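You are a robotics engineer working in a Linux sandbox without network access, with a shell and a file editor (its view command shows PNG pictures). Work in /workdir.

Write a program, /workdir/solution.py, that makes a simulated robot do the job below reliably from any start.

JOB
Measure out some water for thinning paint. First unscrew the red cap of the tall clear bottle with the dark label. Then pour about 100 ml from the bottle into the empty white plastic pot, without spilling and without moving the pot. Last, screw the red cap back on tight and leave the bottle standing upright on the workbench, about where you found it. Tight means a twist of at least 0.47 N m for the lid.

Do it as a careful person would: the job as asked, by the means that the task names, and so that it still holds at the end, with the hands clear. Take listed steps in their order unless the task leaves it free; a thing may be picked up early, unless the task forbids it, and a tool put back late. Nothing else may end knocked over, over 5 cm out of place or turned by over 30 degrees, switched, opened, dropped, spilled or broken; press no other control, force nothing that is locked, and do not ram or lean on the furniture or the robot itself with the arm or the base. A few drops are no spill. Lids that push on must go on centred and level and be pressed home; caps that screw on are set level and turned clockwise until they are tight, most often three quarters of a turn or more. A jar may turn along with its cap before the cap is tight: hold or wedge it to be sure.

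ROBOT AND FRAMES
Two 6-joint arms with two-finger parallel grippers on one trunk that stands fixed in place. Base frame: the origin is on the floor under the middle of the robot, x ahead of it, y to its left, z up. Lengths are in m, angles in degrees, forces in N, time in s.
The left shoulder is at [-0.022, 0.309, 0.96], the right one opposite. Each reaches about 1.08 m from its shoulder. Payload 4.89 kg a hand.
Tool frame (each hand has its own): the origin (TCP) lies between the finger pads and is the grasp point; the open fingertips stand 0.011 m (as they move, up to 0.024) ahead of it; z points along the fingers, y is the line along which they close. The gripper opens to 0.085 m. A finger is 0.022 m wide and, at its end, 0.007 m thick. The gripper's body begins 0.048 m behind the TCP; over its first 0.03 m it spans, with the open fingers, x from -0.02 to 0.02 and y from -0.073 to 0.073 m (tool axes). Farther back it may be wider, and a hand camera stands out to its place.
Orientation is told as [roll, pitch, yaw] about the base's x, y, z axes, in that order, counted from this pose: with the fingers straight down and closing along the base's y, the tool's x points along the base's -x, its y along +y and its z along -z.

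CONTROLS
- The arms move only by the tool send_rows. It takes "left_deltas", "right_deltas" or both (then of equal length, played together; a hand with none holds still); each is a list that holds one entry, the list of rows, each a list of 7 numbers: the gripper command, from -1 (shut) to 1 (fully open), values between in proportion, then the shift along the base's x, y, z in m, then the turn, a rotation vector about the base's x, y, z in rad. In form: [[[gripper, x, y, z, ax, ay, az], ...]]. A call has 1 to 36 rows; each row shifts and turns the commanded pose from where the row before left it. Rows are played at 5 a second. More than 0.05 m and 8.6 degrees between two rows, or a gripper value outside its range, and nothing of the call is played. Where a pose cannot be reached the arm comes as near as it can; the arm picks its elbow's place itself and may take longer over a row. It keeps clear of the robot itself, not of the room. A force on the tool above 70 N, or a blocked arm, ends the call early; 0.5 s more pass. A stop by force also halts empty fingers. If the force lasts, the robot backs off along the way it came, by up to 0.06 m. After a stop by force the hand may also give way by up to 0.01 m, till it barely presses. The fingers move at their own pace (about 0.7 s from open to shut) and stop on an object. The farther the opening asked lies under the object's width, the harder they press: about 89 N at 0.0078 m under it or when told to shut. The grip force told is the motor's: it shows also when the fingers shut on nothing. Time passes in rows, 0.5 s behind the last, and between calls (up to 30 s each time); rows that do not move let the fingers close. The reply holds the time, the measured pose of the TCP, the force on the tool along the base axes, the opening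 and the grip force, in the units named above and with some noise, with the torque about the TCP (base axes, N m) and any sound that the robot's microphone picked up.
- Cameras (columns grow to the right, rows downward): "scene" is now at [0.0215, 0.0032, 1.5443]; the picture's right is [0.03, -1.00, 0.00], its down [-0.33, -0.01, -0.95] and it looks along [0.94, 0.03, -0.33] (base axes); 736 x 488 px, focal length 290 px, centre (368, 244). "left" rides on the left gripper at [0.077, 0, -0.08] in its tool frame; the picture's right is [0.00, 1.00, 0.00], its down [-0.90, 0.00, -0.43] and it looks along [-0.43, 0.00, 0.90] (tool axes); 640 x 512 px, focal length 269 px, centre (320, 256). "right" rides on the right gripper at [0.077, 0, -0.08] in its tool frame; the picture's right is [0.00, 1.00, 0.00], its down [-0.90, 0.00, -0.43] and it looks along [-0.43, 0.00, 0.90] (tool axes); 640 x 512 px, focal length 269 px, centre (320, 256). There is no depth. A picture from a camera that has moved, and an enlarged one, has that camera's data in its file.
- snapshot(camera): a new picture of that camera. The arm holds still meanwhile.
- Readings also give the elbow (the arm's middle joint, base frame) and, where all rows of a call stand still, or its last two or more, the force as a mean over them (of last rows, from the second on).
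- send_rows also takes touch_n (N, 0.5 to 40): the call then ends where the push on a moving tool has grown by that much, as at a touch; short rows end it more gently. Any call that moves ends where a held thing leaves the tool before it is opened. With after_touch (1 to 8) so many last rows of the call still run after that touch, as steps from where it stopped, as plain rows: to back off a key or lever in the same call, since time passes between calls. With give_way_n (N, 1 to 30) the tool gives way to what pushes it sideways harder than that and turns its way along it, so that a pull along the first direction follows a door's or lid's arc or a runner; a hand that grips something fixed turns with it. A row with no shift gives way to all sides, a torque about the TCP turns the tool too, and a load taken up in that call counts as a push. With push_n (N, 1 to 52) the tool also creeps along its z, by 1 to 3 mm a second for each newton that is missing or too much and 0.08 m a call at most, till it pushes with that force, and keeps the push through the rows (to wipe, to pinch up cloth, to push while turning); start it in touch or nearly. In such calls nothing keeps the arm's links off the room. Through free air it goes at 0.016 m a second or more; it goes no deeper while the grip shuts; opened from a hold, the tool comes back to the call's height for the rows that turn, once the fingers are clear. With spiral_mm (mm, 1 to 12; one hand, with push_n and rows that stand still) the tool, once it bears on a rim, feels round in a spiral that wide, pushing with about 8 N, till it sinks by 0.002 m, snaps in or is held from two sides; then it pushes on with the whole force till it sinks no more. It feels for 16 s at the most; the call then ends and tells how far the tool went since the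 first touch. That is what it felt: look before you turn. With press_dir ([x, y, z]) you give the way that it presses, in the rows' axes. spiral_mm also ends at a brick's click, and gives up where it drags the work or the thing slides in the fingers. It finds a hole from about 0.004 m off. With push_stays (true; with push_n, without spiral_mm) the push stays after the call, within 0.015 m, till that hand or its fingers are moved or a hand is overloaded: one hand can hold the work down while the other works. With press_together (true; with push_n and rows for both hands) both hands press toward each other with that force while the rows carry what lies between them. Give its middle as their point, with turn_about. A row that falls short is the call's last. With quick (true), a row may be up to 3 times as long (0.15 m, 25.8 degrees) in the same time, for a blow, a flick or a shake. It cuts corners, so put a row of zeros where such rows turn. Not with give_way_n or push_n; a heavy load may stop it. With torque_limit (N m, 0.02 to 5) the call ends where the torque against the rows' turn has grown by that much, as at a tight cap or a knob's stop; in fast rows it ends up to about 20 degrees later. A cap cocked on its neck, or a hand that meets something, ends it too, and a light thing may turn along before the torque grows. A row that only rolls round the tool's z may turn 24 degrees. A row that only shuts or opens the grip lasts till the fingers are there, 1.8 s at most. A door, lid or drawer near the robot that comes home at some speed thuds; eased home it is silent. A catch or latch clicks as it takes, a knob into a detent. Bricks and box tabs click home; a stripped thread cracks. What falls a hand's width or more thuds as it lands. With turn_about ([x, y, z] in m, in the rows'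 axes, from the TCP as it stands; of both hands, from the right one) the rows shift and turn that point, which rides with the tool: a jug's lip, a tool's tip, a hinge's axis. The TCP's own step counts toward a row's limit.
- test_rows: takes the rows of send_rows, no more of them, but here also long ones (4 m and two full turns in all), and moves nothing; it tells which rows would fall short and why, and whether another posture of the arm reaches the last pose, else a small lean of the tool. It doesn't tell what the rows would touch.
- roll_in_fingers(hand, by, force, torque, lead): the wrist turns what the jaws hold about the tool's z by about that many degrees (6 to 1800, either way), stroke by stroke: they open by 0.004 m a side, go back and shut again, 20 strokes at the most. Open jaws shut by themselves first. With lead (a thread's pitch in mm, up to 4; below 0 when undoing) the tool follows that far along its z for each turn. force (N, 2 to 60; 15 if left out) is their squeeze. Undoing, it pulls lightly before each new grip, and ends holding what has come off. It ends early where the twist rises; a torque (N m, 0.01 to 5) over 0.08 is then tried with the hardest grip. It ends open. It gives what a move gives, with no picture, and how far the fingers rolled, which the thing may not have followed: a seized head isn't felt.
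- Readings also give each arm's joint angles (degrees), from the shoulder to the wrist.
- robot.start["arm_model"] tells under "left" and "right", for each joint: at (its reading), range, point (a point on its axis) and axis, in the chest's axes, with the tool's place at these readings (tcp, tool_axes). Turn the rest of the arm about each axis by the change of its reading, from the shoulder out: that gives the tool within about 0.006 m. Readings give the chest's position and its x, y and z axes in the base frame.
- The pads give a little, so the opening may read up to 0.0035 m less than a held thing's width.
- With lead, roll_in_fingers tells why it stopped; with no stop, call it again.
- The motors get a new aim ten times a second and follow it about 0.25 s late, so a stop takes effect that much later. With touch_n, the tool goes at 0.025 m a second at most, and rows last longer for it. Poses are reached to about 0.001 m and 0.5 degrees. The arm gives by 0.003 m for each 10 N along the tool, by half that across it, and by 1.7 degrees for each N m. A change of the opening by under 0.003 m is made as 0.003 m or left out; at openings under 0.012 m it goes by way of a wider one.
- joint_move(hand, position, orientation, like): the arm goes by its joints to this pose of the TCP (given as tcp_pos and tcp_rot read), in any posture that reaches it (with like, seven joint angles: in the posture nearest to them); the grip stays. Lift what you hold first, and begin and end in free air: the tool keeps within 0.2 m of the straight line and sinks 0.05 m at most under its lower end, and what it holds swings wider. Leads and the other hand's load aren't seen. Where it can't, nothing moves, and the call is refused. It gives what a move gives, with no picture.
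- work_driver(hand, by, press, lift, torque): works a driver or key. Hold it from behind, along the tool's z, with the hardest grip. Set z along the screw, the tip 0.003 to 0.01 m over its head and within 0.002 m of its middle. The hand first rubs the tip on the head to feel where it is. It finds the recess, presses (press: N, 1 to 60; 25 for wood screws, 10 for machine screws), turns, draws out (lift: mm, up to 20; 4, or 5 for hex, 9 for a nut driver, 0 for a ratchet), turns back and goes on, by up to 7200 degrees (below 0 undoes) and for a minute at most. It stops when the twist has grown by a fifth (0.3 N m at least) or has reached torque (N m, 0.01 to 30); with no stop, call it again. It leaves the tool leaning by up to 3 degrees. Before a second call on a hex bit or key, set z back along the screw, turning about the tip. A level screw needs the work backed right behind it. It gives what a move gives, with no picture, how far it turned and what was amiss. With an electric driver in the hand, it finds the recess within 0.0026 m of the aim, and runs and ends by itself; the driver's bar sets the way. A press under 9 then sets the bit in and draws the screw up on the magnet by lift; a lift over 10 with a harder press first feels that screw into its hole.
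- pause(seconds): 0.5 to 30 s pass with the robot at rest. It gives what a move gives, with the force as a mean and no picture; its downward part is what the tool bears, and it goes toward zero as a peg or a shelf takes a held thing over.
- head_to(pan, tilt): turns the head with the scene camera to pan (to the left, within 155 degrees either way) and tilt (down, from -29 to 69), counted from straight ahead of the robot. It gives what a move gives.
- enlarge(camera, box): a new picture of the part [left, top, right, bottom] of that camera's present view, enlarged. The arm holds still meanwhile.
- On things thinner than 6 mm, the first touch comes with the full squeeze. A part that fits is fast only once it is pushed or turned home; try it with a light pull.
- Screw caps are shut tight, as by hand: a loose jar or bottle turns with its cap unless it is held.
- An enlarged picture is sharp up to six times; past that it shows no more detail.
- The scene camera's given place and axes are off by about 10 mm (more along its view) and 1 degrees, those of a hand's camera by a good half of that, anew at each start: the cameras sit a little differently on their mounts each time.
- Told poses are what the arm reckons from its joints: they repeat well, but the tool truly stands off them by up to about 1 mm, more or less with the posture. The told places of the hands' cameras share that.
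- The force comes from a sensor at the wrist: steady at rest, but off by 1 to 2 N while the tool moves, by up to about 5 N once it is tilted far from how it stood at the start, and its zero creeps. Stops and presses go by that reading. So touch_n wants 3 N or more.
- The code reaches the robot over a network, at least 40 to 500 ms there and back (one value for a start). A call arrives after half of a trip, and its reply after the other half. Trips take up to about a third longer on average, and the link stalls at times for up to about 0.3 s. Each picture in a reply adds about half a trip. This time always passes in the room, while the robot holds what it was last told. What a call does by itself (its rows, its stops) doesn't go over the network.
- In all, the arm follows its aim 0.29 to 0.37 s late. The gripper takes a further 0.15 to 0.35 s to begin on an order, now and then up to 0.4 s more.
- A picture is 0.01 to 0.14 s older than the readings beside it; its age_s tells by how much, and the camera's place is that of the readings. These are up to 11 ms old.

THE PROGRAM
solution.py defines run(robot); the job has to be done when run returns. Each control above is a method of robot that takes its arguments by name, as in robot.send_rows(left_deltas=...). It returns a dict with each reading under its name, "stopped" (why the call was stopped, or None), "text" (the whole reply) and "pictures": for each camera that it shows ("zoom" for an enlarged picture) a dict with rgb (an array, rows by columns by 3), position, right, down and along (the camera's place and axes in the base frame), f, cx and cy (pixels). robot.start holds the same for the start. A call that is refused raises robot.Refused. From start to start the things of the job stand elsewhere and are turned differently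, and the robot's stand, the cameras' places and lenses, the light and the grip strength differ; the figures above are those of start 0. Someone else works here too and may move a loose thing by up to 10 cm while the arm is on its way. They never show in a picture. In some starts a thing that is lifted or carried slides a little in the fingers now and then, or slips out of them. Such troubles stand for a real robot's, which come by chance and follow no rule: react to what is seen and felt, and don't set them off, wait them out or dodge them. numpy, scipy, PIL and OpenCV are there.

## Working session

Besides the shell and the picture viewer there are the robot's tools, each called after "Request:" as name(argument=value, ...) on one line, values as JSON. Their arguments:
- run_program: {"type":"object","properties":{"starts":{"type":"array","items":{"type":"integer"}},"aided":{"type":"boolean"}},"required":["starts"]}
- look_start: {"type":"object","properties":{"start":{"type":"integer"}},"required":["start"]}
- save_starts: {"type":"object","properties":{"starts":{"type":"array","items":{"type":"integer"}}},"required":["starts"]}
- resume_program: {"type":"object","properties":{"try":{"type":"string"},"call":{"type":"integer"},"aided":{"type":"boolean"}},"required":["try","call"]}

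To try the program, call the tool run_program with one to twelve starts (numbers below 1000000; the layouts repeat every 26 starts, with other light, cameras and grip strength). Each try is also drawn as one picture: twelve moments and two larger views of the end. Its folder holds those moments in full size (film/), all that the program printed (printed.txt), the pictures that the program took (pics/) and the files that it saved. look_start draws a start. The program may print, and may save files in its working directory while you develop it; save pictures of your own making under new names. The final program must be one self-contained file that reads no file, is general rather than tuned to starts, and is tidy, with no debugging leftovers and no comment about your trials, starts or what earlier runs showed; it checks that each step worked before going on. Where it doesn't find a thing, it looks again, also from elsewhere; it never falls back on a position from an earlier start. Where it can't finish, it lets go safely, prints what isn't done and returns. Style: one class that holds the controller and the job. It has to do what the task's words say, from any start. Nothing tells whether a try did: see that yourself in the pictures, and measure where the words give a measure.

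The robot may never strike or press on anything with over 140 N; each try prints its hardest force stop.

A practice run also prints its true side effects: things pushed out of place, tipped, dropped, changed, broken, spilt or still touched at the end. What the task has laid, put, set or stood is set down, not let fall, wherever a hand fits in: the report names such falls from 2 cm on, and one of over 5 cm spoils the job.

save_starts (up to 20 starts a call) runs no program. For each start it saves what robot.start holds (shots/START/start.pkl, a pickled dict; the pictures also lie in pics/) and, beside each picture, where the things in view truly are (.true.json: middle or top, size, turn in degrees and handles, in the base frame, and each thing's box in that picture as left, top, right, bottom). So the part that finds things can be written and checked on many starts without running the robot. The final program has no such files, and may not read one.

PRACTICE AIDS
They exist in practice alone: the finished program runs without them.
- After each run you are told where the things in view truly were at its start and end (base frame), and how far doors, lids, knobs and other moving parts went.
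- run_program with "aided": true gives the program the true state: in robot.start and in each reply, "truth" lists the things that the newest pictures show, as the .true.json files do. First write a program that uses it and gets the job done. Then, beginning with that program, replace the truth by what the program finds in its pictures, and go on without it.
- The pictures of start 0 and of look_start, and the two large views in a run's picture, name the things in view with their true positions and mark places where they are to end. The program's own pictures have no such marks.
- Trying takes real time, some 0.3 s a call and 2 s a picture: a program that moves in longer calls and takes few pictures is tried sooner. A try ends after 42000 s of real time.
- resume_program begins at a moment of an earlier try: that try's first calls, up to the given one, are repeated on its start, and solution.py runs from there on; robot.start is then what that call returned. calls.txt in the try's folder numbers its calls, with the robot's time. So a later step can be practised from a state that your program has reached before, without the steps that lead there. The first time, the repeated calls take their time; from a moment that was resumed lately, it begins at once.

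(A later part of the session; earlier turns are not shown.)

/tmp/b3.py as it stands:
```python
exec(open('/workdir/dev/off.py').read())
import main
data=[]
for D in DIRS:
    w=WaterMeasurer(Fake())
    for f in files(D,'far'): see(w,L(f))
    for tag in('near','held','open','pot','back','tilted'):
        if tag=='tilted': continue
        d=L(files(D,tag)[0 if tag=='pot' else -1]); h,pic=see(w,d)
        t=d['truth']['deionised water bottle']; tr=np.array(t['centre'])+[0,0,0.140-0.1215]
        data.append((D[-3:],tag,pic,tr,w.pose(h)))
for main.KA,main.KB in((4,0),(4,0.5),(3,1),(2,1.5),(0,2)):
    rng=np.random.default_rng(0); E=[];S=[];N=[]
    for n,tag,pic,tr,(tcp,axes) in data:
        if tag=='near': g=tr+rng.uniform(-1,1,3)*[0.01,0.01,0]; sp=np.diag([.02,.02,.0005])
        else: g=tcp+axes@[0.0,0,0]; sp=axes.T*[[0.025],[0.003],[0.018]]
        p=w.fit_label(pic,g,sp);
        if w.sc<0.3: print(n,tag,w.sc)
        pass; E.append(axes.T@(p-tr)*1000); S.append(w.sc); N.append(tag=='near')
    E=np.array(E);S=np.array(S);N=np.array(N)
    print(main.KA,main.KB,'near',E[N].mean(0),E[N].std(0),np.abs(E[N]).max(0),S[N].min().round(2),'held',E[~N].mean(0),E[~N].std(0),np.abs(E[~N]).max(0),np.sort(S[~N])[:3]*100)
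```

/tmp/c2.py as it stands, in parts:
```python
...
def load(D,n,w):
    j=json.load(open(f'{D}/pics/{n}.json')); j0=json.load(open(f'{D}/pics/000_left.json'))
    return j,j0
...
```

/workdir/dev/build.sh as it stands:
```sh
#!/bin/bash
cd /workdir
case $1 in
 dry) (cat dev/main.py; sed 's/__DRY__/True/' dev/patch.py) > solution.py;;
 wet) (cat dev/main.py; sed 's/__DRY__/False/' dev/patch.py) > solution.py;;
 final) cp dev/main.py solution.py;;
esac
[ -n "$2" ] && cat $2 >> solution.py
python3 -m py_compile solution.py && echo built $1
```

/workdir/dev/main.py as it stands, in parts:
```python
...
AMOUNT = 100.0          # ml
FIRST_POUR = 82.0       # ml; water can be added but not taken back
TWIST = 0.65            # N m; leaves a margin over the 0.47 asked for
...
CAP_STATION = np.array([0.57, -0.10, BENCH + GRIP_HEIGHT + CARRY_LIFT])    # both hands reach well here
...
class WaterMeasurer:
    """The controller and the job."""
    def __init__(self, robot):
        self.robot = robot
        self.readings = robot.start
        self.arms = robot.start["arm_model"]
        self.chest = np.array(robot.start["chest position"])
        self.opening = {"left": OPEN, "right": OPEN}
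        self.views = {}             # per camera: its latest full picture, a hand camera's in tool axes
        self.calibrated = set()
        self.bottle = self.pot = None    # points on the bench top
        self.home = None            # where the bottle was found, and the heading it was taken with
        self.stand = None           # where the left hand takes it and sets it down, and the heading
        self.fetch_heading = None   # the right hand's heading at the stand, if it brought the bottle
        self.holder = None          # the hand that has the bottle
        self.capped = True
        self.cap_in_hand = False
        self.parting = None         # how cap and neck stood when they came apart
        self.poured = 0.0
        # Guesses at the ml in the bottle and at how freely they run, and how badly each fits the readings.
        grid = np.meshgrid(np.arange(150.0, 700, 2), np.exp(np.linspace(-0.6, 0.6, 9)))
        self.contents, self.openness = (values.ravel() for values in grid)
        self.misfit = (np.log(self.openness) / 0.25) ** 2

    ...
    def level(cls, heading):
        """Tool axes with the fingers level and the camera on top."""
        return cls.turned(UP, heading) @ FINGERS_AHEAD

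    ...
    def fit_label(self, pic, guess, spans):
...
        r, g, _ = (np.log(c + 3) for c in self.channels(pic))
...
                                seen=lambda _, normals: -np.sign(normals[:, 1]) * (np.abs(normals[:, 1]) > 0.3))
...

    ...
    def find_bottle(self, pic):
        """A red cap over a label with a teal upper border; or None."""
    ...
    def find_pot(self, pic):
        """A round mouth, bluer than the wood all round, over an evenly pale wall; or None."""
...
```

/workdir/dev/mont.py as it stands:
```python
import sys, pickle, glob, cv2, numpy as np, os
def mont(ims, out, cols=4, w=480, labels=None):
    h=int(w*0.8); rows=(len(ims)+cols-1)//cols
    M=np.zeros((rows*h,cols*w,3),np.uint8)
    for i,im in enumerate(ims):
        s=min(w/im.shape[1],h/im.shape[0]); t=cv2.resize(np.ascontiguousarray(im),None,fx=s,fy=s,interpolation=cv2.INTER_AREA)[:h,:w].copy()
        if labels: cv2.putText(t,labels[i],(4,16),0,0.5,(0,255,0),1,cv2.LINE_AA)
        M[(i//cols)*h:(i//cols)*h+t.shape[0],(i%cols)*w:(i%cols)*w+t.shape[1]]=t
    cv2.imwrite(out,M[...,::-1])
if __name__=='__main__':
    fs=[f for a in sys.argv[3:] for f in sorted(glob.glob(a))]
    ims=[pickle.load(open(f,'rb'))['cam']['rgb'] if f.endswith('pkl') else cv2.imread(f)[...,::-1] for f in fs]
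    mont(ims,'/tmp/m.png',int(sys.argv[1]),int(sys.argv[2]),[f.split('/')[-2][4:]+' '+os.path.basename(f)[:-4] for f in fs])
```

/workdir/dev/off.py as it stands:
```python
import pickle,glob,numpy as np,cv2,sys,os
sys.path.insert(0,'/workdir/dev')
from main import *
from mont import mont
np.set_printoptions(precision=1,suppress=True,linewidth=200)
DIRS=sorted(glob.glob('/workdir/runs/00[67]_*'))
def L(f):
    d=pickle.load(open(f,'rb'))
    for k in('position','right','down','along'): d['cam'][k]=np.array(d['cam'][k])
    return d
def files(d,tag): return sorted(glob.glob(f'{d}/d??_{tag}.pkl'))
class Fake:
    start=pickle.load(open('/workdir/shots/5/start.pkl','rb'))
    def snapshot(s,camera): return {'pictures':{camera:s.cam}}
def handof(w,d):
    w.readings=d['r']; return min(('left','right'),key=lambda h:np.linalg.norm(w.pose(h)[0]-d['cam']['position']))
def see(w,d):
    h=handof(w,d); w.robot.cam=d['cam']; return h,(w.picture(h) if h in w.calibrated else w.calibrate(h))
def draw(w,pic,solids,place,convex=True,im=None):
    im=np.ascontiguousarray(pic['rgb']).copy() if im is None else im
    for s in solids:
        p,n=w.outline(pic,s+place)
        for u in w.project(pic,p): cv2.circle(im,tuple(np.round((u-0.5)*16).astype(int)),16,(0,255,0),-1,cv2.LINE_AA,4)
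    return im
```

```bash
cd /workdir; sed -i 's/^FIRST_POUR = 82.0/FIRST_POUR = 80.0/' dev/main.py; cat >> dev/off.py <<'EOF'
_f=WaterMeasurer.fit
def _g(s,*a,**k):
    p,s.sc=_f(s,*a,**k); return p,s.sc
WaterMeasurer.fit=_g
_sb=WaterMeasurer.search_bench
def _h(s,*a):
    p,s.rt=_sb(s,*a); return p,s.rt
WaterMeasurer.search_bench=_h
EOF
sed -i 's/^for main.KA.*/for main.KA,main.KB in((1,2),):/' /tmp/b3.py; python3 /tmp/b3.py | tail -3
cat > /tmp/c5.py <<'EOF'
exec(open('/workdir/dev/off.py').read())
import json
from PIL import Image
w=WaterMeasurer(Fake())
def P(f):
    j=json.load(open(f.replace('.png','.json'))); return dict({k:np.array(v) for k,v in j.items()},rgb=np.array(Image.open(f).convert('RGB')))
for D in sorted(glob.glob('runs/011_*')+glob.glob('runs/008_start[08]')+glob.glob('runs/010_start1*')):
    pic=P(sorted(glob.glob(D+'/pics/*_zoom.png'))[0]); w.find_bottle(pic); a=w.rt; w.find_pot(pic); print(D[-2:],round(float(a),2),round(float(w.rt),2),end='; ')
# the failed label picture
pic=P('runs/011_start5/pics/112_left.png'); axes=w.level(-50); tcp=CAP_STATION; pic['position']=pic['position']+w.level(-25).T@[4.2e-3,-2.5e-3,0]@axes.T
print(axes.T@(w.fit_label(pic,tcp,axes.T*[[0.027],[0.003],[0.018]])-tcp)*1000,w.sc)
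EOF
python3 /tmp/c5.py; dev/build.sh wet
```

```text
1 2 near [0.3 0.2 1.6] [0.6 0.8 1.4] [1.  1.8 4.1] 0.74 held [ 1.1 -0.2 -0.6] [1.4 0.9 1.5] [6.  2.8 5.2] [65.1 66.2 70.5]
t0 0.36 0.94; t8 0.38 0.92; t1 0.48 0.94; 10 0.36 0.88; 12 0.38 0.95; 13 0.39 0.93; t2 0.4 0.95; t3 0.57 0.94; t5 0.43 0.94; t6 0.47 0.96; [ 7.7 -1.4 -8.2] 0.57592124
built wet
```

Request:
run_program(starts=[5,6,0,10,4,9], aided=true)

```text
start 5: the program ran to its end; ended at 227 s after 124 calls; force stops 0; side effects: none; picture: runs/012_start5/film.png
truly, at the start (base frame, m): deionised water bottle middle [0.886, -0.14, 1.031], turned -23.0 degrees; mixing pot middle [0.884, 0.211, 0.953], turned 157.0 degrees
truly, at the end (base frame, m): deionised water bottle middle [0.882, -0.138, 1.031], turned -17.0 degrees; mixing pot middle [0.884, 0.211, 0.953], turned 157.0 degrees; lid middle [0.882, -0.138, 1.146], turned 59.0 degrees
truly, parts that move: fixings drawer slides from 0 (shut) to 340 (open) mm: 0 at the start, 0 to 0 on the way, 0 at the end; driver trigger slides from 0 (shut) to 8 (open) mm: -0 at the start, -0 to -0 on the way, -0 at the end; driver chuck turns from 0 (shut) to 360 (open) degrees: -0 at the start, -0 to -0 on the way, -0 at the end; abrasives drawer slides from 0 (shut) to 340 (open) mm: 0 at the start, 0 to 0 on the way, 0 at the end
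done: 99 ml poured, cap tight, bottle back in its place

start 6: the program ran to its end; ended at 366 s after 204 calls; force stops 0; side effects: none; picture: runs/012_start6/film.png
truly, at the start (base frame, m): deionised water bottle middle [0.915, -0.397, 1.031], turned -91.0 degrees; mixing pot middle [0.975, 0.06, 0.953], turned -123.0 degrees
truly, at the end (base frame, m): deionised water bottle middle [0.935, -0.362, 1.031], turned -77.0 degrees; mixing pot middle [0.975, 0.06, 0.953], turned -123.0 degrees
truly, parts that move: driver trigger slides from 0 (shut) to 8 (open) mm: -0 at the start, -0 to -0 on the way, -0 at the end; driver chuck turns from 0 (shut) to 360 (open) degrees: -0 at the start, -0 to -0 on the way, -0 at the end; tools drawer slides from 0 (shut) to 340 (open) mm: 0 at the start, 0 to 0 on the way, 0 at the end; fixings drawer slides from 0 (shut) to 340 (open) mm: 0 at the start, 0 to 0 on the way, 0 at the end; first screw slides from 0 (shut) to 18 (open) mm: 0 at the start, 0 to 0 on the way, 0 at the end; abrasives drawer slides from 0 (shut) to 340 (open) mm: 0 at the start, 0 to 0 on the way, 0 at the end
not done: standing the bottle back: the bottle is not seen standing where it was found

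start 0: the program ran to its end; ended at 330 s after 177 calls; force stops 0; side effects: none; picture: runs/012_start0/film.png
truly, at the start (base frame, m): deionised water bottle middle [0.937, -0.409, 1.031], turned -141.0 degrees; mixing pot middle [0.867, 0.143, 0.953], turned -51.0 degrees
truly, at the end (base frame, m): deionised water bottle middle [0.938, -0.409, 1.031], turned -146.0 degrees; mixing pot middle [0.867, 0.143, 0.953], turned -50.0 degrees
truly, parts that move: tools drawer slides from 0 (shut) to 340 (open) mm: 0 at the start, 0 to 0 on the way, 0 at the end; driver chuck turns from 0 (shut) to 360 (open) degrees: -0 at the start, -0 to -0 on the way, -0 at the end; driver trigger slides from 0 (shut) to 8 (open) mm: -0 at the start, -0 to -0 on the way, -0 at the end; first screw slides from 0 (shut) to 18 (open) mm: 0 at the start, 0 to 0 on the way, 0 at the end; second screw slides from 0 (shut) to 18 (open) mm: 0 at the start, 0 to 0 on the way, 0 at the end; fixings drawer slides from 0 (shut) to 340 (open) mm: 0 at the start, 0 to 0 on the way, 0 at the end; sander switch slides from 0 (shut) to 14 (open) mm: -0 at the start, -0 to -0 on the way, -0 at the end; abrasives drawer slides from 0 (shut) to 340 (open) mm: 0 at the start, 0 to 0 on the way, 0 at the end
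done: 95 ml poured, cap tight, bottle back in its place

start 10: the program ran to its end; ended at 252 s after 132 calls; force stops 0; side effects: none; picture: runs/012_start10/film.png
truly, at the start (base frame, m): deionised water bottle middle [0.953, 0.064, 1.031], turned 150.0 degrees; mixing pot middle [0.832, 0.221, 0.953], turned 133.0 degrees
truly, at the end (base frame, m): deionised water bottle middle [0.953, 0.063, 1.031], turned 160.0 degrees; mixing pot middle [0.832, 0.221, 0.953], turned 133.0 degrees
truly, parts that move: fixings drawer slides from 0 (shut) to 340 (open) mm: 0 at the start, 0 to 0 on the way, 0 at the end; driver trigger slides from 0 (shut) to 8 (open) mm: -0 at the start, -0 to -0 on the way, -0 at the end; driver chuck turns from 0 (shut) to 360 (open) degrees: -0 at the start, -0 to -0 on the way, -0 at the end; sander switch slides from 0 (shut) to 14 (open) mm: -0 at the start, -0 to -0 on the way, -0 at the end; abrasives drawer slides from 0 (shut) to 340 (open) mm: 0 at the start, 0 to 0 on the way, 0 at the end
done: 97 ml poured, cap tight, bottle back in its place

start 4: the program ran to its end; ended at 262 s after 141 calls; force stops 0; side effects: none; picture: runs/012_start4/film.png
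truly, at the start (base frame, m): deionised water bottle middle [0.986, 0.028, 1.031], turned -123.0 degrees; mixing pot middle [0.932, 0.177, 0.953], turned 19.0 degrees
truly, at the end (base frame, m): deionised water bottle middle [0.986, 0.03, 1.031], turned -121.0 degrees; mixing pot middle [0.932, 0.177, 0.953], turned 19.0 degrees
truly, parts that move: fixings drawer slides from 0 (shut) to 340 (open) mm: 0 at the start, 0 to 0 on the way, 0 at the end; driver trigger slides from 0 (shut) to 8 (open) mm: -0 at the start, -0 to -0 on the way, -0 at the end; sander switch slides from 0 (shut) to 14 (open) mm: -0 at the start, -0 to -0 on the way, -0 at the end; driver chuck turns from 0 (shut) to 360 (open) degrees: -0 at the start, -0 to -0 on the way, -0 at the end; abrasives drawer slides from 0 (shut) to 340 (open) mm: 0 at the start, 0 to 0 on the way, 0 at the end
done: 102 ml poured, cap tight, bottle back in its place

start 9: the program ran to its end; ended at 227 s after 128 calls; force stops 0; side effects: none; picture: runs/012_start9/film.png
truly, at the start (base frame, m): deionised water bottle middle [0.743, -0.192, 1.031], turned 7.0 degrees; mixing pot middle [0.808, 0.011, 0.953], turned -110.0 degrees; lid middle [0.743, -0.192, 1.145], turned 7.0 degrees
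truly, at the end (base frame, m): deionised water bottle middle [0.744, -0.192, 1.031], turned 8.0 degrees; mixing pot middle [0.808, 0.011, 0.953], turned -110.0 degrees; lid middle [0.744, -0.192, 1.146], turned 95.0 degrees
truly, parts that move: fixings drawer slides from 0 (shut) to 340 (open) mm: 0 at the start, 0 to 0 on the way, 0 at the end; driver trigger slides from 0 (shut) to 8 (open) mm: -0 at the start, -0 to -0 on the way, -0 at the end; driver chuck turns from 0 (shut) to 360 (open) degrees: -0 at the start, -0 to -0 on the way, -0 at the end; abrasives drawer slides from 0 (shut) to 340 (open) mm: 0 at the start, 0 to 0 on the way, 0 at the end
done: 97 ml poured, cap tight, bottle back in its place
```

```bash
cd /workdir; ls runs | tail -20; cat runs/012_start6/log.txt | cut -c1-220 | tail -60
```

```text
008_start5
008_start8
009_start13
009_start2
010_start1
010_start10
010_start2
010_start5
011_start12
011_start13
011_start2
011_start3
011_start5
011_start6
012_start0
012_start10
012_start4
012_start5
012_start6
012_start9
 237.0 pour (28.460,0.119) -> 26.693 
 238.7    pour pause 70.3 [0.01, 0.79, -4.87] [-0.19, -0.07, -0.16] [0.9765, 0.1908, 1.0135]
 243.0    fit fit_pot [975.5  59.6 910. ] moved [-0.  -0.3  0. ] 0.99
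 243.0 fit_pot (pic,0.020) -> [975.5  59.6 910. ] 
 243.0 fit_water (pic) -> 95.231 
 243.0 look_into_pot () -> 95.231 
 245.9    fit fit_label [ 831.5  239.4 1107.1] moved [-3.4 -0.  11.7] 0.83
 245.9 held_label () -> [11.7 -0.  -3.4] 
 245.9    fit fit_label [ 831.5  239.3 1107.1] moved [-3.4 -0.1 11.7] 0.83
 245.9 held_label () -> [11.7  0.  -3.4] 
 245.9 has_slid () -> False 
 251.6    fit fit_label [ 568.   -98.2 1087.6] moved [-2.3  2.9 11.9] 0.92
 251.6 held_label () -> [11.9 -0.  -3.7] 
 255.7    fit fit_cap [ 577.3  -97.4 1232.1] moved [ 7.3 -0.7 -2.9] 0.65
 255.7 held_cap (pic) -> [-7.4  0.2 14.9] 
 255.7    fit locate_ring [ 570.6  -95.6 1171.1] moved [2.6 2.7 3.5] 0.89
 258.9    fit fit_cap [ 562.6  -96.4 1235.7] moved [-7.1  0.7  0.8] 0.73
 258.9 held_cap (pic) -> [-7.1  0.1 11.3] 
 258.9    fit locate_ring [ 569.3  -97.9 1169.5] moved [1.3 0.3 1.8] 0.93
 258.9 look_both_ways (f,180) -> [ 570.4  -96.8 1170.3] B[571, -99, 1067]t2y-94 P[975, 60, 953]t0y-123 L[568, -97, 1240]t1y-109
 258.9    fit fit_cap [ 562.5  -96.4 1235.6] moved [-7.2  0.8  0.7] 0.73
 258.9 held_cap () -> [-7.2  0.1 11.3] 
 258.9    fit fit_label [ 568.2  -97.9 1087.5] moved [-2.3  2.9 11.9] 0.92
 258.9 held_label () -> [11.9  0.  -3.7] 
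 258.9 straighten ([ 570.4  -96.8 1170.3]) -> False 
 265.8     send_rows ['stopped in row 5 (right hand): the force on the tool changed by as much as was asked; the '] R [ 573.1  -95.3 1205.5] L [ 570.1 -100.7 1074.3]
 265.8 lower (right,0.036) -> True 
 265.8    fit fit_cap [ 565.9  -94.6 1194.3] moved [-7.1  0.7  0.8] 0.72
 265.8 held_cap () -> [-7.1  0.1 11.3] 
 274.8     send_rows ['the right tool went since the first touch: [-0.0016, -0.0003, -0.0149]', 'stopped in row 5 (right hand): it sank and bears again, or is held from two sides; the com'] R [ 571.6  -95.8 1189.4] L [ 5
 274.8 seat_cap () -> True B[570, -99, 1065]t2y-94 P[975, 60, 953]t0y-123 L[570, -95, 1182]t2y-109
 293.4     roll_in_fingers ['fingers rolled: 251.0', 'strokes: 3', 'stopped: the twist at the wrist rose to the torque asked for'] R [ 570.5  -95.4 1186.5] L [ 570.2 -100.5 1073.3]
 293.4 tighten () -> True B[570, -98, 1065]t2y-95 P[975, 60, 953]t0y-123 L[568, -94, 1179]t2y-20
 309.3     send_rows ['stopped in row 15 (left hand): the force on the tool changed by as much as was asked; the '] R [ 519.9 -320.2 1246.6] L [ 928.8  -82.7 1045. ]
 309.3 lower (left,0.043) -> True 
 311.8     send_rows ['stopped in row 3 (left hand): the force on the tool changed by as much as was asked; the c'] R [ 519.9 -320.2 1246.6] L [ 928.9  -82.7 1045. ]
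 311.8 lower (left,0.014) -> True 
 314.2     send_rows ['stopped in row 3 (left hand): the force on the tool changed by as much as was asked; the c'] R [ 519.9 -320.2 1246.5] L [ 929.1  -82.7 1045. ]
 314.2 lower (left,0.014) -> True 
 316.7     send_rows ['stopped in row 3 (left hand): the force on the tool changed by as much as was asked; the c'] R [ 519.9 -320.2 1246.6] L [ 928.6  -82.6 1045. ]
 316.7 lower (left,0.014) -> True 
 320.8 set_down ([928.  -82.2 910. ],-20) -> None B[930, -82, 1031]t0y-65 P[975, 60, 953]t0y-123 L[930, -82, 1145]t0y10
 330.1    fit fit_pot [965.9  49.7 910. ] moved [-9.5 -9.9  0. ] 0.98
 330.1 fit_pot (pic,0.050) -> [965.9  49.7 910. ] 
 330.1    fit fit_cap [ 932.9  -84.1 1140.9] moved [ 4.9 -1.9 -4.1] 0.89
 330.1    fit fit_cap [ 931.6  -84.4 1140.9] moved [-1.3 -0.3 -4.1] 0.8
 330.1 look_from_afar (right,10) -> True B[930, -82, 1031]t0y-65 P[975, 60, 953]t0y-123 L[930, -82, 1145]t0y10
 332.5    fit fit_cap [ 932.5  -82.8 1142. ] moved [ 0.8  1.6 -3. ] 0.77
 338.2 grasp (right,10) -> True B[931, -82, 1032]t0y-66 P[975, 60, 953]t0y-123 L[932, -83, 1146]t0y9
 343.0 lift (10) -> None B[941, -82, 1040]t0y-65 P[975, 60, 953]t0y-123 L[941, -82, 1154]t0y10
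 348.9     send_rows ['stopped in row 3 (right hand): the force on the tool changed by as much as was asked; the '] R [ 915.9 -397.5 1078.5] L [ 579.9  400.1 1200.2]
 348.9 lower (right,0.047) -> True 
 351.4     send_rows ['stopped in row 3 (right hand): the force on the tool changed by as much as was asked; the '] R [ 915.7 -397.4 1078.6] L [ 580.   399.9 1200.2]
 351.4 lower (right,0.048) -> True 
 353.9     send_rows ['stopped in row 2 (right hand): the force on the tool changed by as much as was asked; the '] R [ 915.5 -397.4 1078.6] L [ 580.   399.9 1200.2]
 353.9 lower (right,0.048) -> True 
 356.3     send_rows ['stopped in row 3 (right hand): the force on the tool changed by as much as was asked; the '] R [ 915.5 -397.5 1078.6] L [ 580.1  399.8 1200.2]
 356.3 lower (right,0.048) -> True 
 360.2 set_down ([ 916.2 -398.2  910. ],-5) -> None B[933, -360, 1032]t1y-77 P[975, 60, 953]t0y-123 L[932, -358, 1146]t1y-2
 360.2    fit fit_cap [ 866.3 -374.6 1136.4] moved [-49.9  23.6  -8.6] 0.19
```

```bash
cd /workdir; sed -n 1,420p dev/main.py
```

```text
"""Open the water bottle, pour 100 ml into the mixing pot, close the bottle tight and stand it back.

The left hand holds the bottle and pours; the right hand works the cap, and first brings the bottle
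over if it stands beyond the left hand's reach. Things are found by fitting their outlines to the
pictures. The pour is steered by the weight that the left wrist loses, stops a little short, and is
topped up according to the waterline seen in the pot.
"""
import time
import warnings

import cv2
import numpy as np
from scipy.spatial import ConvexHull
from scipy.spatial.transform import Rotation

UP = np.array([0.0, 0.0, 1.0])
FINGERS_DOWN = np.diag([-1.0, 1.0, -1.0])
FINGERS_AHEAD = np.array([[0.0, 0.0, 1.0], [0.0, -1.0, 0.0], [1.0, 0.0, 0.0]])

# The job.
AMOUNT = 100.0          # ml
FIRST_POUR = 80.0       # ml; water can be added but not taken back
TWIST = 0.65            # N m; leaves a margin over the 0.47 asked for
THREAD_LEAD = 3.0       # mm
NEWTON_PER_ML = 0.00981

# The things, in m. Heights count from the bench top.
BENCH = 0.91
BODY_RADIUS, LABEL_TOP = 0.037, 0.140
RING_RADIUS, RING_HEIGHT = 0.0165, 0.220    # the red ring that stays on the neck
MOUTH_RADIUS, MOUTH_HEIGHT = 0.0115, 0.243
CAP_HEIGHT = 0.235
POT_RADIUS, POT_HEIGHT = 0.0436, 0.085
# Round profiles, as (height, radius).
CAP_PROFILE = ((0.011, 0.015), (0.0105, 0.0162), (0.009, 0.017), (-0.011, 0.017))
POT_INSIDE = ((0.0025, 0.0332), (POT_HEIGHT, 0.0415))
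BOTTLE_INSIDE = ((0.0, 0.030), (0.012, 0.037), (0.155, 0.037), (0.208, MOUTH_RADIUS))

# How they are handled.
OPEN, ON_BOTTLE, ON_CAP = 0.085, 0.067, 0.028    # openings asked of the jaws
GRIP_HEIGHT = 0.125
CARRY_LIFT = 0.04
CAP_HOVER = 0.045
CAP_STATION = np.array([0.57, -0.10, BENCH + GRIP_HEIGHT + CARRY_LIFT])    # both hands reach well here
CAP_STATION_HEADING = -50
SIDE_POSTURE = (20, 35, 0, 90, 25, -90, 0)
TOP_POSTURE = (20, 10, 0, 70, 80, 90, 20)
GENTLE_HEAD = 0.0065    # of water over the lip; more than that splashes
ARM_LAG = 0.33          # s


class WaterMeasurer:
    """The controller and the job."""

    def __init__(self, robot):
        self.robot = robot
        self.readings = robot.start
        self.arms = robot.start["arm_model"]
        self.chest = np.array(robot.start["chest position"])
        self.opening = {"left": OPEN, "right": OPEN}
        self.views = {}             # per camera: its latest full picture, a hand camera's in tool axes
        self.calibrated = set()
        self.bottle = self.pot = None    # points on the bench top
        self.home = None            # where the bottle was found, and the heading it was taken with
        self.stand = None           # where the left hand takes it and sets it down, and the heading
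        self.fetch_heading = None   # the right hand's heading at the stand, if it brought the bottle
        self.holder = None          # the hand that has the bottle
        self.capped = True
        self.cap_in_hand = False
        self.parting = None         # how cap and neck stood when they came apart
        self.poured = 0.0
        # Guesses at the ml in the bottle and at how freely they run, and how badly each fits the readings.
        grid = np.meshgrid(np.arange(150.0, 700, 2), np.exp(np.linspace(-0.6, 0.6, 9)))
        self.contents, self.openness = (values.ravel() for values in grid)
        self.misfit = (np.log(self.openness) / 0.25) ** 2

    # ---------------------------------------------------------------- geometry

    @staticmethod
    def unit(vector):
        return vector / np.linalg.norm(vector)

    @staticmethod
    def turned(axis, degrees):
        return cv2.Rodrigues(np.asarray(axis, float) * np.radians(degrees))[0]

    @classmethod
    def level(cls, heading):
        """Tool axes with the fingers level and the camera on top."""
        return cls.turned(UP, heading) @ FINGERS_AHEAD

    @staticmethod
    def gap(point, start, end):
        """Distance in plan from a point to a stretch."""
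        way, offset = (end - start)[:2], (point - start)[:2]
        return np.linalg.norm(offset - way * np.clip(offset @ way / (way @ way + 1e-9), 0, 1))

    @staticmethod
    def circles(*profile):
        """Points on level circles, each given as (height, radius)."""
        a = np.linspace(0, 2 * np.pi, 60, endpoint=False)
        return np.concatenate([np.c_[r * np.cos(a), r * np.sin(a), np.full_like(a, z)] for z, r in profile])

    def joints_for(self, hand, position, axes, posture):
        """Joint angles near a posture that reach a pose, or None."""
        arm = self.arms[hand]
        angles = np.array(posture, float)
        for _ in range(60):
            turn, shift, points, directions = np.eye(3), self.chest, [], []
            for point, axis, change in zip(np.array(arm["point"]), np.array(arm["axis"]), angles - arm["at"]):
                points.append(turn @ point + shift)
                directions.append(turn @ axis)
                turn = turn @ self.turned(axis, change)
                shift = points[-1] - turn @ point
            tcp = turn @ arm["tcp"] + shift
            twist = Rotation.from_matrix(axes @ np.array(arm["tool_axes"]) @ turn.T).as_rotvec()
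            error = np.r_[position - tcp, 0.3 * twist]
            if np.linalg.norm(error) < 3e-4:
                return angles
            jacobian = np.c_[np.cross(directions, tcp - np.array(points)), 0.3 * np.array(directions)].T
            step = np.degrees(jacobian.T @ np.linalg.solve(jacobian @ jacobian.T + 1e-4 * np.eye(6), error))
            angles = np.clip(angles + step * min(1, 15 / np.abs(step).max()), *np.array(arm["range"]).T)
        return None

    def strain(self, hand, position, axes):
        """How awkward a level pose is for an arm; infinite if it is near full stretch or a wrist lock."""
        angles = self.joints_for(hand, position, axes, SIDE_POSTURE)
        if angles is None or angles[3] < 20 or abs(angles[5] + 90) > 55:
            return np.inf
        return abs(angles[5] + 90) / 60 + max(0, 50 - angles[3]) / 20

    def heading_to(self, hand, place):
        """The best heading for taking the bottle at a place, with the arm clear of the pot; or None."""
        costs = {}
        for heading in range(-60, 61, 5):
            axes = self.level(heading)
            room = self.gap(self.pot, place - 0.45 * axes[:, 2], place)
            if room > 0.12:
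                costs[heading] = (self.strain(hand, place + GRIP_HEIGHT * UP, axes)
                                  + abs(heading) / 90 + 20 * max(0, 0.18 - room))
        best = min(costs, key=costs.get, default=None)
        return best if best is not None and np.isfinite(costs[best]) else None

    # ---------------------------------------------------------------- moving

    def call(self, control, **arguments):
        self.readings = getattr(self.robot, control)(**arguments)
        return self.readings

    def pose(self, hand):
        turn = Rotation.from_euler("xyz", self.readings[hand + "_tcp_rot"], degrees=True)
        return np.array(self.readings[hand + "_tcp_pos"]), turn.as_matrix() @ FINGERS_DOWN

    def play(self, hand, steps, **options):
        """Play steps of shift and turn. Returns why they ended early, or None."""
        rows = [[2 * self.opening[hand] / OPEN - 1] + [float(v) for v in step] for step in steps]
        for first in range(0, len(rows), 36):
            stopped = self.call("send_rows", **{hand + "_deltas": [rows[first:first + 36]]}, **options)["stopped"]
            if stopped:
                return stopped
        return None

    def steps_to(self, hand, position, axes, stride):
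        """Equal steps in a straight line to a pose, and a still one for the arm to settle."""
        here, now = self.pose(hand)
        twist = np.zeros(3) if axes is None else Rotation.from_matrix(axes @ now.T).as_rotvec()
        count = int(np.ceil(max(np.linalg.norm(position - here) / stride, np.degrees(np.linalg.norm(twist)) / 7, 1)))
        return [np.r_[position - here, twist] / count] * count + [np.zeros(6)]

    def move(self, hand, position, axes=None, stride=0.03, within=0.006):
        """Go to a pose through free air."""
        for _ in range(3):
            stopped = self.play(hand, self.steps_to(hand, position, axes, stride))
            miss = np.linalg.norm(self.pose(hand)[0] - position)
            if stopped or miss < within:
                break
        if miss > 0.006:
            raise RuntimeError(f"the {hand} hand did not get where it was sent ({stopped or 'out of reach'})")

    def lower(self, hand, depth):
        """Go down slowly till something is touched. Tells whether it was."""
        return bool(self.play(hand, self.steps_to(hand, self.pose(hand)[0] - depth * UP, None, 0.0025), touch_n=4))

    def swing(self, hand, position, axes, posture):
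        """Go to a pose by the joints, in the given posture."""
        angles = self.joints_for(hand, np.array(position), axes, posture)
        with warnings.catch_warnings():
            warnings.simplefilter("ignore")    # level fingers are a gimbal lock of these angles
            orientation = Rotation.from_matrix(axes @ FINGERS_DOWN).as_euler("xyz", degrees=True)
        self.call("joint_move", hand=hand, position=[float(v) for v in position], orientation=orientation.tolist(),
                  like=[float(v) for v in (posture if angles is None else angles)])

    def spin(self, degrees):
        """Turn the right hand about the vertical."""
        count = int(np.ceil(abs(degrees) / 20))
        if count:
            self.play("right", [np.r_[0, 0, 0, np.radians(degrees / count) * UP]] * count + [np.zeros(6)])

    def set_jaws(self, hand, opening):
        self.opening[hand] = opening
        self.play(hand, [np.zeros(6)])

    def force(self, hand, seconds=0.5):
        """The mean force on a hand at rest."""
        return np.array(self.call("pause", seconds=seconds)[hand + "_mean force"])

    def ready_pose(self, hand):
        """A level pose beside the bench's front, out of the scene camera's way."""
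        side = 1 if hand == "left" else -1
        return np.array([0.58, side * 0.40, 1.2]), self.level(-side * 20)

    def rest(self, hand):
        """Take an empty hand out of the way: the left stays level, the right ends with the fingers down."""
        is_level = abs(self.pose(hand)[1][2, 2]) < 0.9
        if is_level:
            self.move(hand, *self.ready_pose(hand), stride=0.045)
        if hand == "right":
            self.swing(hand, (0.40, -0.55, 1.30), FINGERS_DOWN, TOP_POSTURE)
        elif not is_level:
            self.swing(hand, *self.ready_pose(hand), SIDE_POSTURE)

    # ---------------------------------------------------------------- pictures

    def picture(self, camera, around=None, radius=0.0):
        """A new picture, enlarged on the surroundings of some points if these are given."""
        tcp, axes = (np.zeros(3), np.eye(3)) if camera == "scene" else self.pose(camera)
        directions = ("right", "down", "along")
        if around is None or camera not in self.views:
            pic = dict(self.robot.snapshot(camera=camera)["pictures"][camera])
            if camera not in self.calibrated:
                self.views[camera] = dict(pic, position=axes.T @ (pic["position"] - tcp),
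                                          **{key: axes.T @ pic[key] for key in directions})
        view = self.views[camera]
        if around is not None:
            local = (np.atleast_2d(around) - tcp) @ axes
            pixels = self.project(view, local)
            margin = view["f"] * radius / np.linalg.norm(local - view["position"], axis=1, keepdims=True)
            size = np.array(np.shape(view["rgb"])[1::-1])
            low = np.clip((pixels - margin).min(0), 0, size - 40)
            high = np.clip((pixels + margin).max(0), low + 40, size)
            box = [int(v) for v in (*low, *high)]
            pic = dict(self.robot.enlarge(camera=camera, box=box)["pictures"]["zoom"])
        return dict(pic, position=tcp + axes @ view["position"], **{key: np.array(pic[key]) for key in directions})

    @staticmethod
    def project(pic, points):
        offset = points - pic["position"]
        depth = np.maximum(offset @ pic["along"], 1e-3)
        return np.stack([pic["cx"] + pic["f"] * (offset @ pic["right"]) / depth,
                         pic["cy"] + pic["f"] * (offset @ pic["down"]) / depth], -1)

    @staticmethod
    def sample(image, pixels):
        """Values of a one-channel image at an (n, m, 2) array of pixel places."""
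        return cv2.remap(image, (pixels - 0.5).astype(np.float32), None, cv2.INTER_LINEAR,
                         borderMode=cv2.BORDER_REPLICATE)

    @staticmethod
    def channels(pic):
        return cv2.split(cv2.GaussianBlur(np.asarray(pic["rgb"], np.float32), (0, 0), 0.7))

    def redness(self, pic):
        """About 1 on red plastic, also under a highlight; about 0 on wood, tiles and greys."""
        r, g, b = self.channels(pic)
        return np.clip((r - g - np.abs(g - b)) / (r + 30) / 0.45, 0, 1.3)

    def greyness(self, pic):
        """Higher on white plastic than on wood."""
        r, _, b = self.channels(pic)
        return 10 * np.log((b + 8) / (r + 8))

    def against_bench(self, pic):
        """How much greener, bluer and darker than the bench top each pixel is, as logarithms."""
        r, g, b = (np.log(c + 8) for c in self.channels(pic))
        bench = r >= np.percentile(r, 75)
        return [c - np.median(c[bench]) for c in (g - r, b - r, -r)]

    def outline(self, pic, solid, count=72):
        """Evenly spaced points on the outline of a convex solid, with their outward normals in the picture."""
        pixels = self.project(pic, solid)
        loop = ConvexHull(pixels, qhull_options="QJ").vertices
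        loop = np.r_[loop, loop[0]]
        edges = np.diff(pixels[loop], axis=0)
        lengths = np.linalg.norm(edges, axis=1)
        ends = np.r_[0, np.cumsum(lengths)]
        along = (np.arange(count) + 0.5) * ends[-1] / count
        i = np.searchsorted(ends, along) - 1
        share = ((along - ends[i]) / lengths[i])[:, None]
        points = solid[loop[i]] * (1 - share) + solid[loop[i + 1]] * share
        return points, np.c_[edges[i, 1], -edges[i, 0]] / lengths[i, None]

    def contrast(self, pic, image, points, normals, shifts, margin):
        """For each shift of an outline: how clearly (up to 1) the image is higher inside it than outside."""
        pixels = self.project(pic, points + shifts[:, None])
        step = self.sample(image, pixels - margin * normals) - self.sample(image, pixels + margin * normals)
        return np.tanh(1.5 * step).mean(1)

    def fit(self, pic, image, solids, place, spans, seen=None):
        """Shift solids from a place, within the vectors `spans`, till their outlines match the image.

        `seen(points, normals)` gives 1 for the parts of the outlines to use, 0 for the others, and -1 where
        the image is higher outside. Returns the place and its contrast.
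        """
        spans = np.array(spans)
        for _ in range(12):
            points, normals = map(np.concatenate, zip(*[self.outline(pic, place + s) for s in solids]))
            if seen:
                sign = seen(points - place, normals)
                points, normals = points[sign != 0], (normals * sign[:, None])[sign != 0]
            pixels = self.project(pic, points)
            travel = [100 * np.linalg.norm(self.project(pic, points + s / 100) - pixels, axis=1).mean() for s in spans]
            pitch = np.clip(max(travel) / 12, 0.15, 30)
            counts = np.clip(np.ceil(travel / pitch), 3, 12).astype(int)
            grid = np.meshgrid(*[np.linspace(-1, 1, 2 * n + 1) for n in counts])
            shifts = np.stack(grid, -1).reshape(-1, len(spans)) @ spans
            blur = max(0.6 * pitch, 1.0)
            scores = self.contrast(pic, cv2.GaussianBlur(image, (0, 0), blur), points, normals, shifts, 1.5 * blur)
            best = shifts[[scores.argmax()]]
            place = place + best[0]
            if pitch <= 0.15:
                break
            spans = spans * np.minimum(2.5 / counts, 0.6)[:, None]
        return place, self.contrast(pic, image, points, normals, best, 3.0)[0]

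    def sight_spans(self, pic, place, depth, across, upward=None):
        """Search vectors along and across the line of sight to a place."""
        return [depth * self.unit(place - pic["position"]), across * pic["right"], (upward or across) * pic["down"]]

    def calibrate(self, hand):
        """Correct a hand camera's place by where it sees the dark faces of the open finger pads."""
        pic = self.picture(hand)
        tcp, axes = self.pose(hand)
        pads = [np.array([[x, y, z] for x in (-0.011, 0.011) for z in (-0.024, 0.011)]) @ axes.T
                for y in (-OPEN / 2, OPEN / 2)]
        place, score = self.fit(pic, -2 * np.log(self.channels(pic)[0] + 10), pads, tcp, 0.02 * axes.T,
                                seen=lambda points, _: points @ axes[:, 2] > -0.022)
        if score > 0.55:
            correction = tcp - place
            self.views[hand]["position"] = self.views[hand]["position"] + axes.T @ correction
            self.calibrated.add(hand)
            pic["position"] = pic["position"] + correction
        return pic

    def fit_cap(self, pic, guess, spans):
        """The middle of the cap on the bottle, by its top and flanks; or None."""
        place, score = self.fit(pic, self.redness(pic), [self.circles(*CAP_PROFILE)], guess, spans,
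                                seen=lambda points, _: points[:, 2] > CAP_PROFILE[-1][0] + 0.0005)
        return place if score > 0.45 else None

    def fit_label(self, pic, guess, spans):
        """The middle of the label's upper edge as seen from above; or None. It is darker below all round."""
        r, g, _ = (np.log(c + 3) for c in self.channels(pic))
        place, score = self.fit(pic, np.clip(g - r, -0.3, 0.3) - 2 * r, [self.circles((0, BODY_RADIUS))], guess, spans,
                                seen=lambda _, normals: -np.sign(normals[:, 1]) * (np.abs(normals[:, 1]) > 0.3))
        return place if score > 0.5 else None

    def fit_pot(self, pic, reach):
        """The pot's place on the bench, sought within some reach of where it was thought to be; or None."""
        rim = self.circles((POT_HEIGHT, POT_RADIUS))
        if (self.pot - pic["position"]) @ pic["along"] < 0.15:
            return None
        place, score = self.fit(pic, self.greyness(pic), [rim], self.pot, reach * np.eye(3)[:2])
        return place if score > 0.6 else None

    def update_pot(self, pic, reach):
        """Correct the pot's place by a picture. Returns by how much; infinite if the pot is not seen."""
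        place = self.fit_pot(pic, reach)
        if place is None:
            return np.inf
        shift, self.pot = np.linalg.norm(place - self.pot), place
        return shift

    def fit_water(self, pic):
        """The ml in the pot, by the bluish waterline on its far wall; or None."""
        heights = np.arange(POT_INSIDE[0][0], 0.07, 0.00025)
        radii = np.interp(heights, *np.array(POT_INSIDE).T)
        away = self.unit((self.pot - pic["position"]) * [1, 1, 0])
        arc = np.array([self.turned(UP, angle) @ away for angle in range(-35, 36)])
        wall = self.pot + radii[:, None, None] * arc + heights[:, None, None] * UP
        blue = self.sample(self.greyness(pic), self.project(pic, wall))
        steps = np.tanh(blue[:-6] - blue[6:]).mean(1)
        if steps.max() < 0.4:
            return None
        return float(1e6 * 0.00025 * np.pi * np.sum(radii[:steps.argmax() + 3] ** 2))

    # ---------------------------------------------------------------- finding things from the head

    def search_bench(self, pic, rate):
        """The best place on the bench, and its rating. `rate(middle, shifts)` rates those round a middle."""
        grid = np.meshgrid(np.arange(-0.1, 0.1, 0.004), np.arange(-0.1, 0.1, 0.003), [0.0])
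        shifts = np.stack(grid, -1).reshape(-1, 3)
        best, best_rating = None, 0.0
        for x in (0.7, 0.9, 1.1):
            for y in np.arange(-0.7, 0.55, 0.2):
                middle = np.array([x, y, BENCH])
                pixels = self.project(pic, middle + shifts + POT_HEIGHT * UP)
                in_view = np.all((pixels > 0) & (pixels < np.shape(pic["rgb"])[1::-1]), axis=1)
                ratings = rate(middle, shifts) * in_view if in_view.any() else np.zeros(1)
                if ratings.max() > best_rating:
                    best, best_rating = middle + shifts[ratings.argmax()], ratings.max()
        return best, best_rating

    def find_bottle(self, pic):
        """A red cap over a label with a teal upper border; or None."""
        red = cv2.GaussianBlur(self.redness(pic), (0, 0), 1.0)
        green, blue, _ = self.against_bench(pic)
        teal = cv2.dilate(np.clip((green - 0.22) / 0.15, 0, 1), np.ones((5, 1)))
        label = np.clip(blue / 0.1, 0, 1)
        cap = self.circles((CAP_HEIGHT + 0.011, RING_RADIUS), (RING_HEIGHT - 0.002, RING_RADIUS))

        def rate(middle, shifts):
            def on_front(image, *heights):
                points = self.circles(*[(z, BODY_RADIUS) for z in heights])[::3]
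                points = points[points[:, :2] @ self.unit((pic["position"] - middle)[:2]) > 0.02]
                return self.sample(image, self.project(pic, middle + points + shifts[:, None])).mean(1)

            return (self.contrast(pic, red, *self.outline(pic, middle + cap, count=24), shifts, 2.0)
                    * on_front(teal, LABEL_TOP - 0.005) * on_front(label, 0.06, 0.1))

        place, rating = self.search_bench(pic, rate)
```

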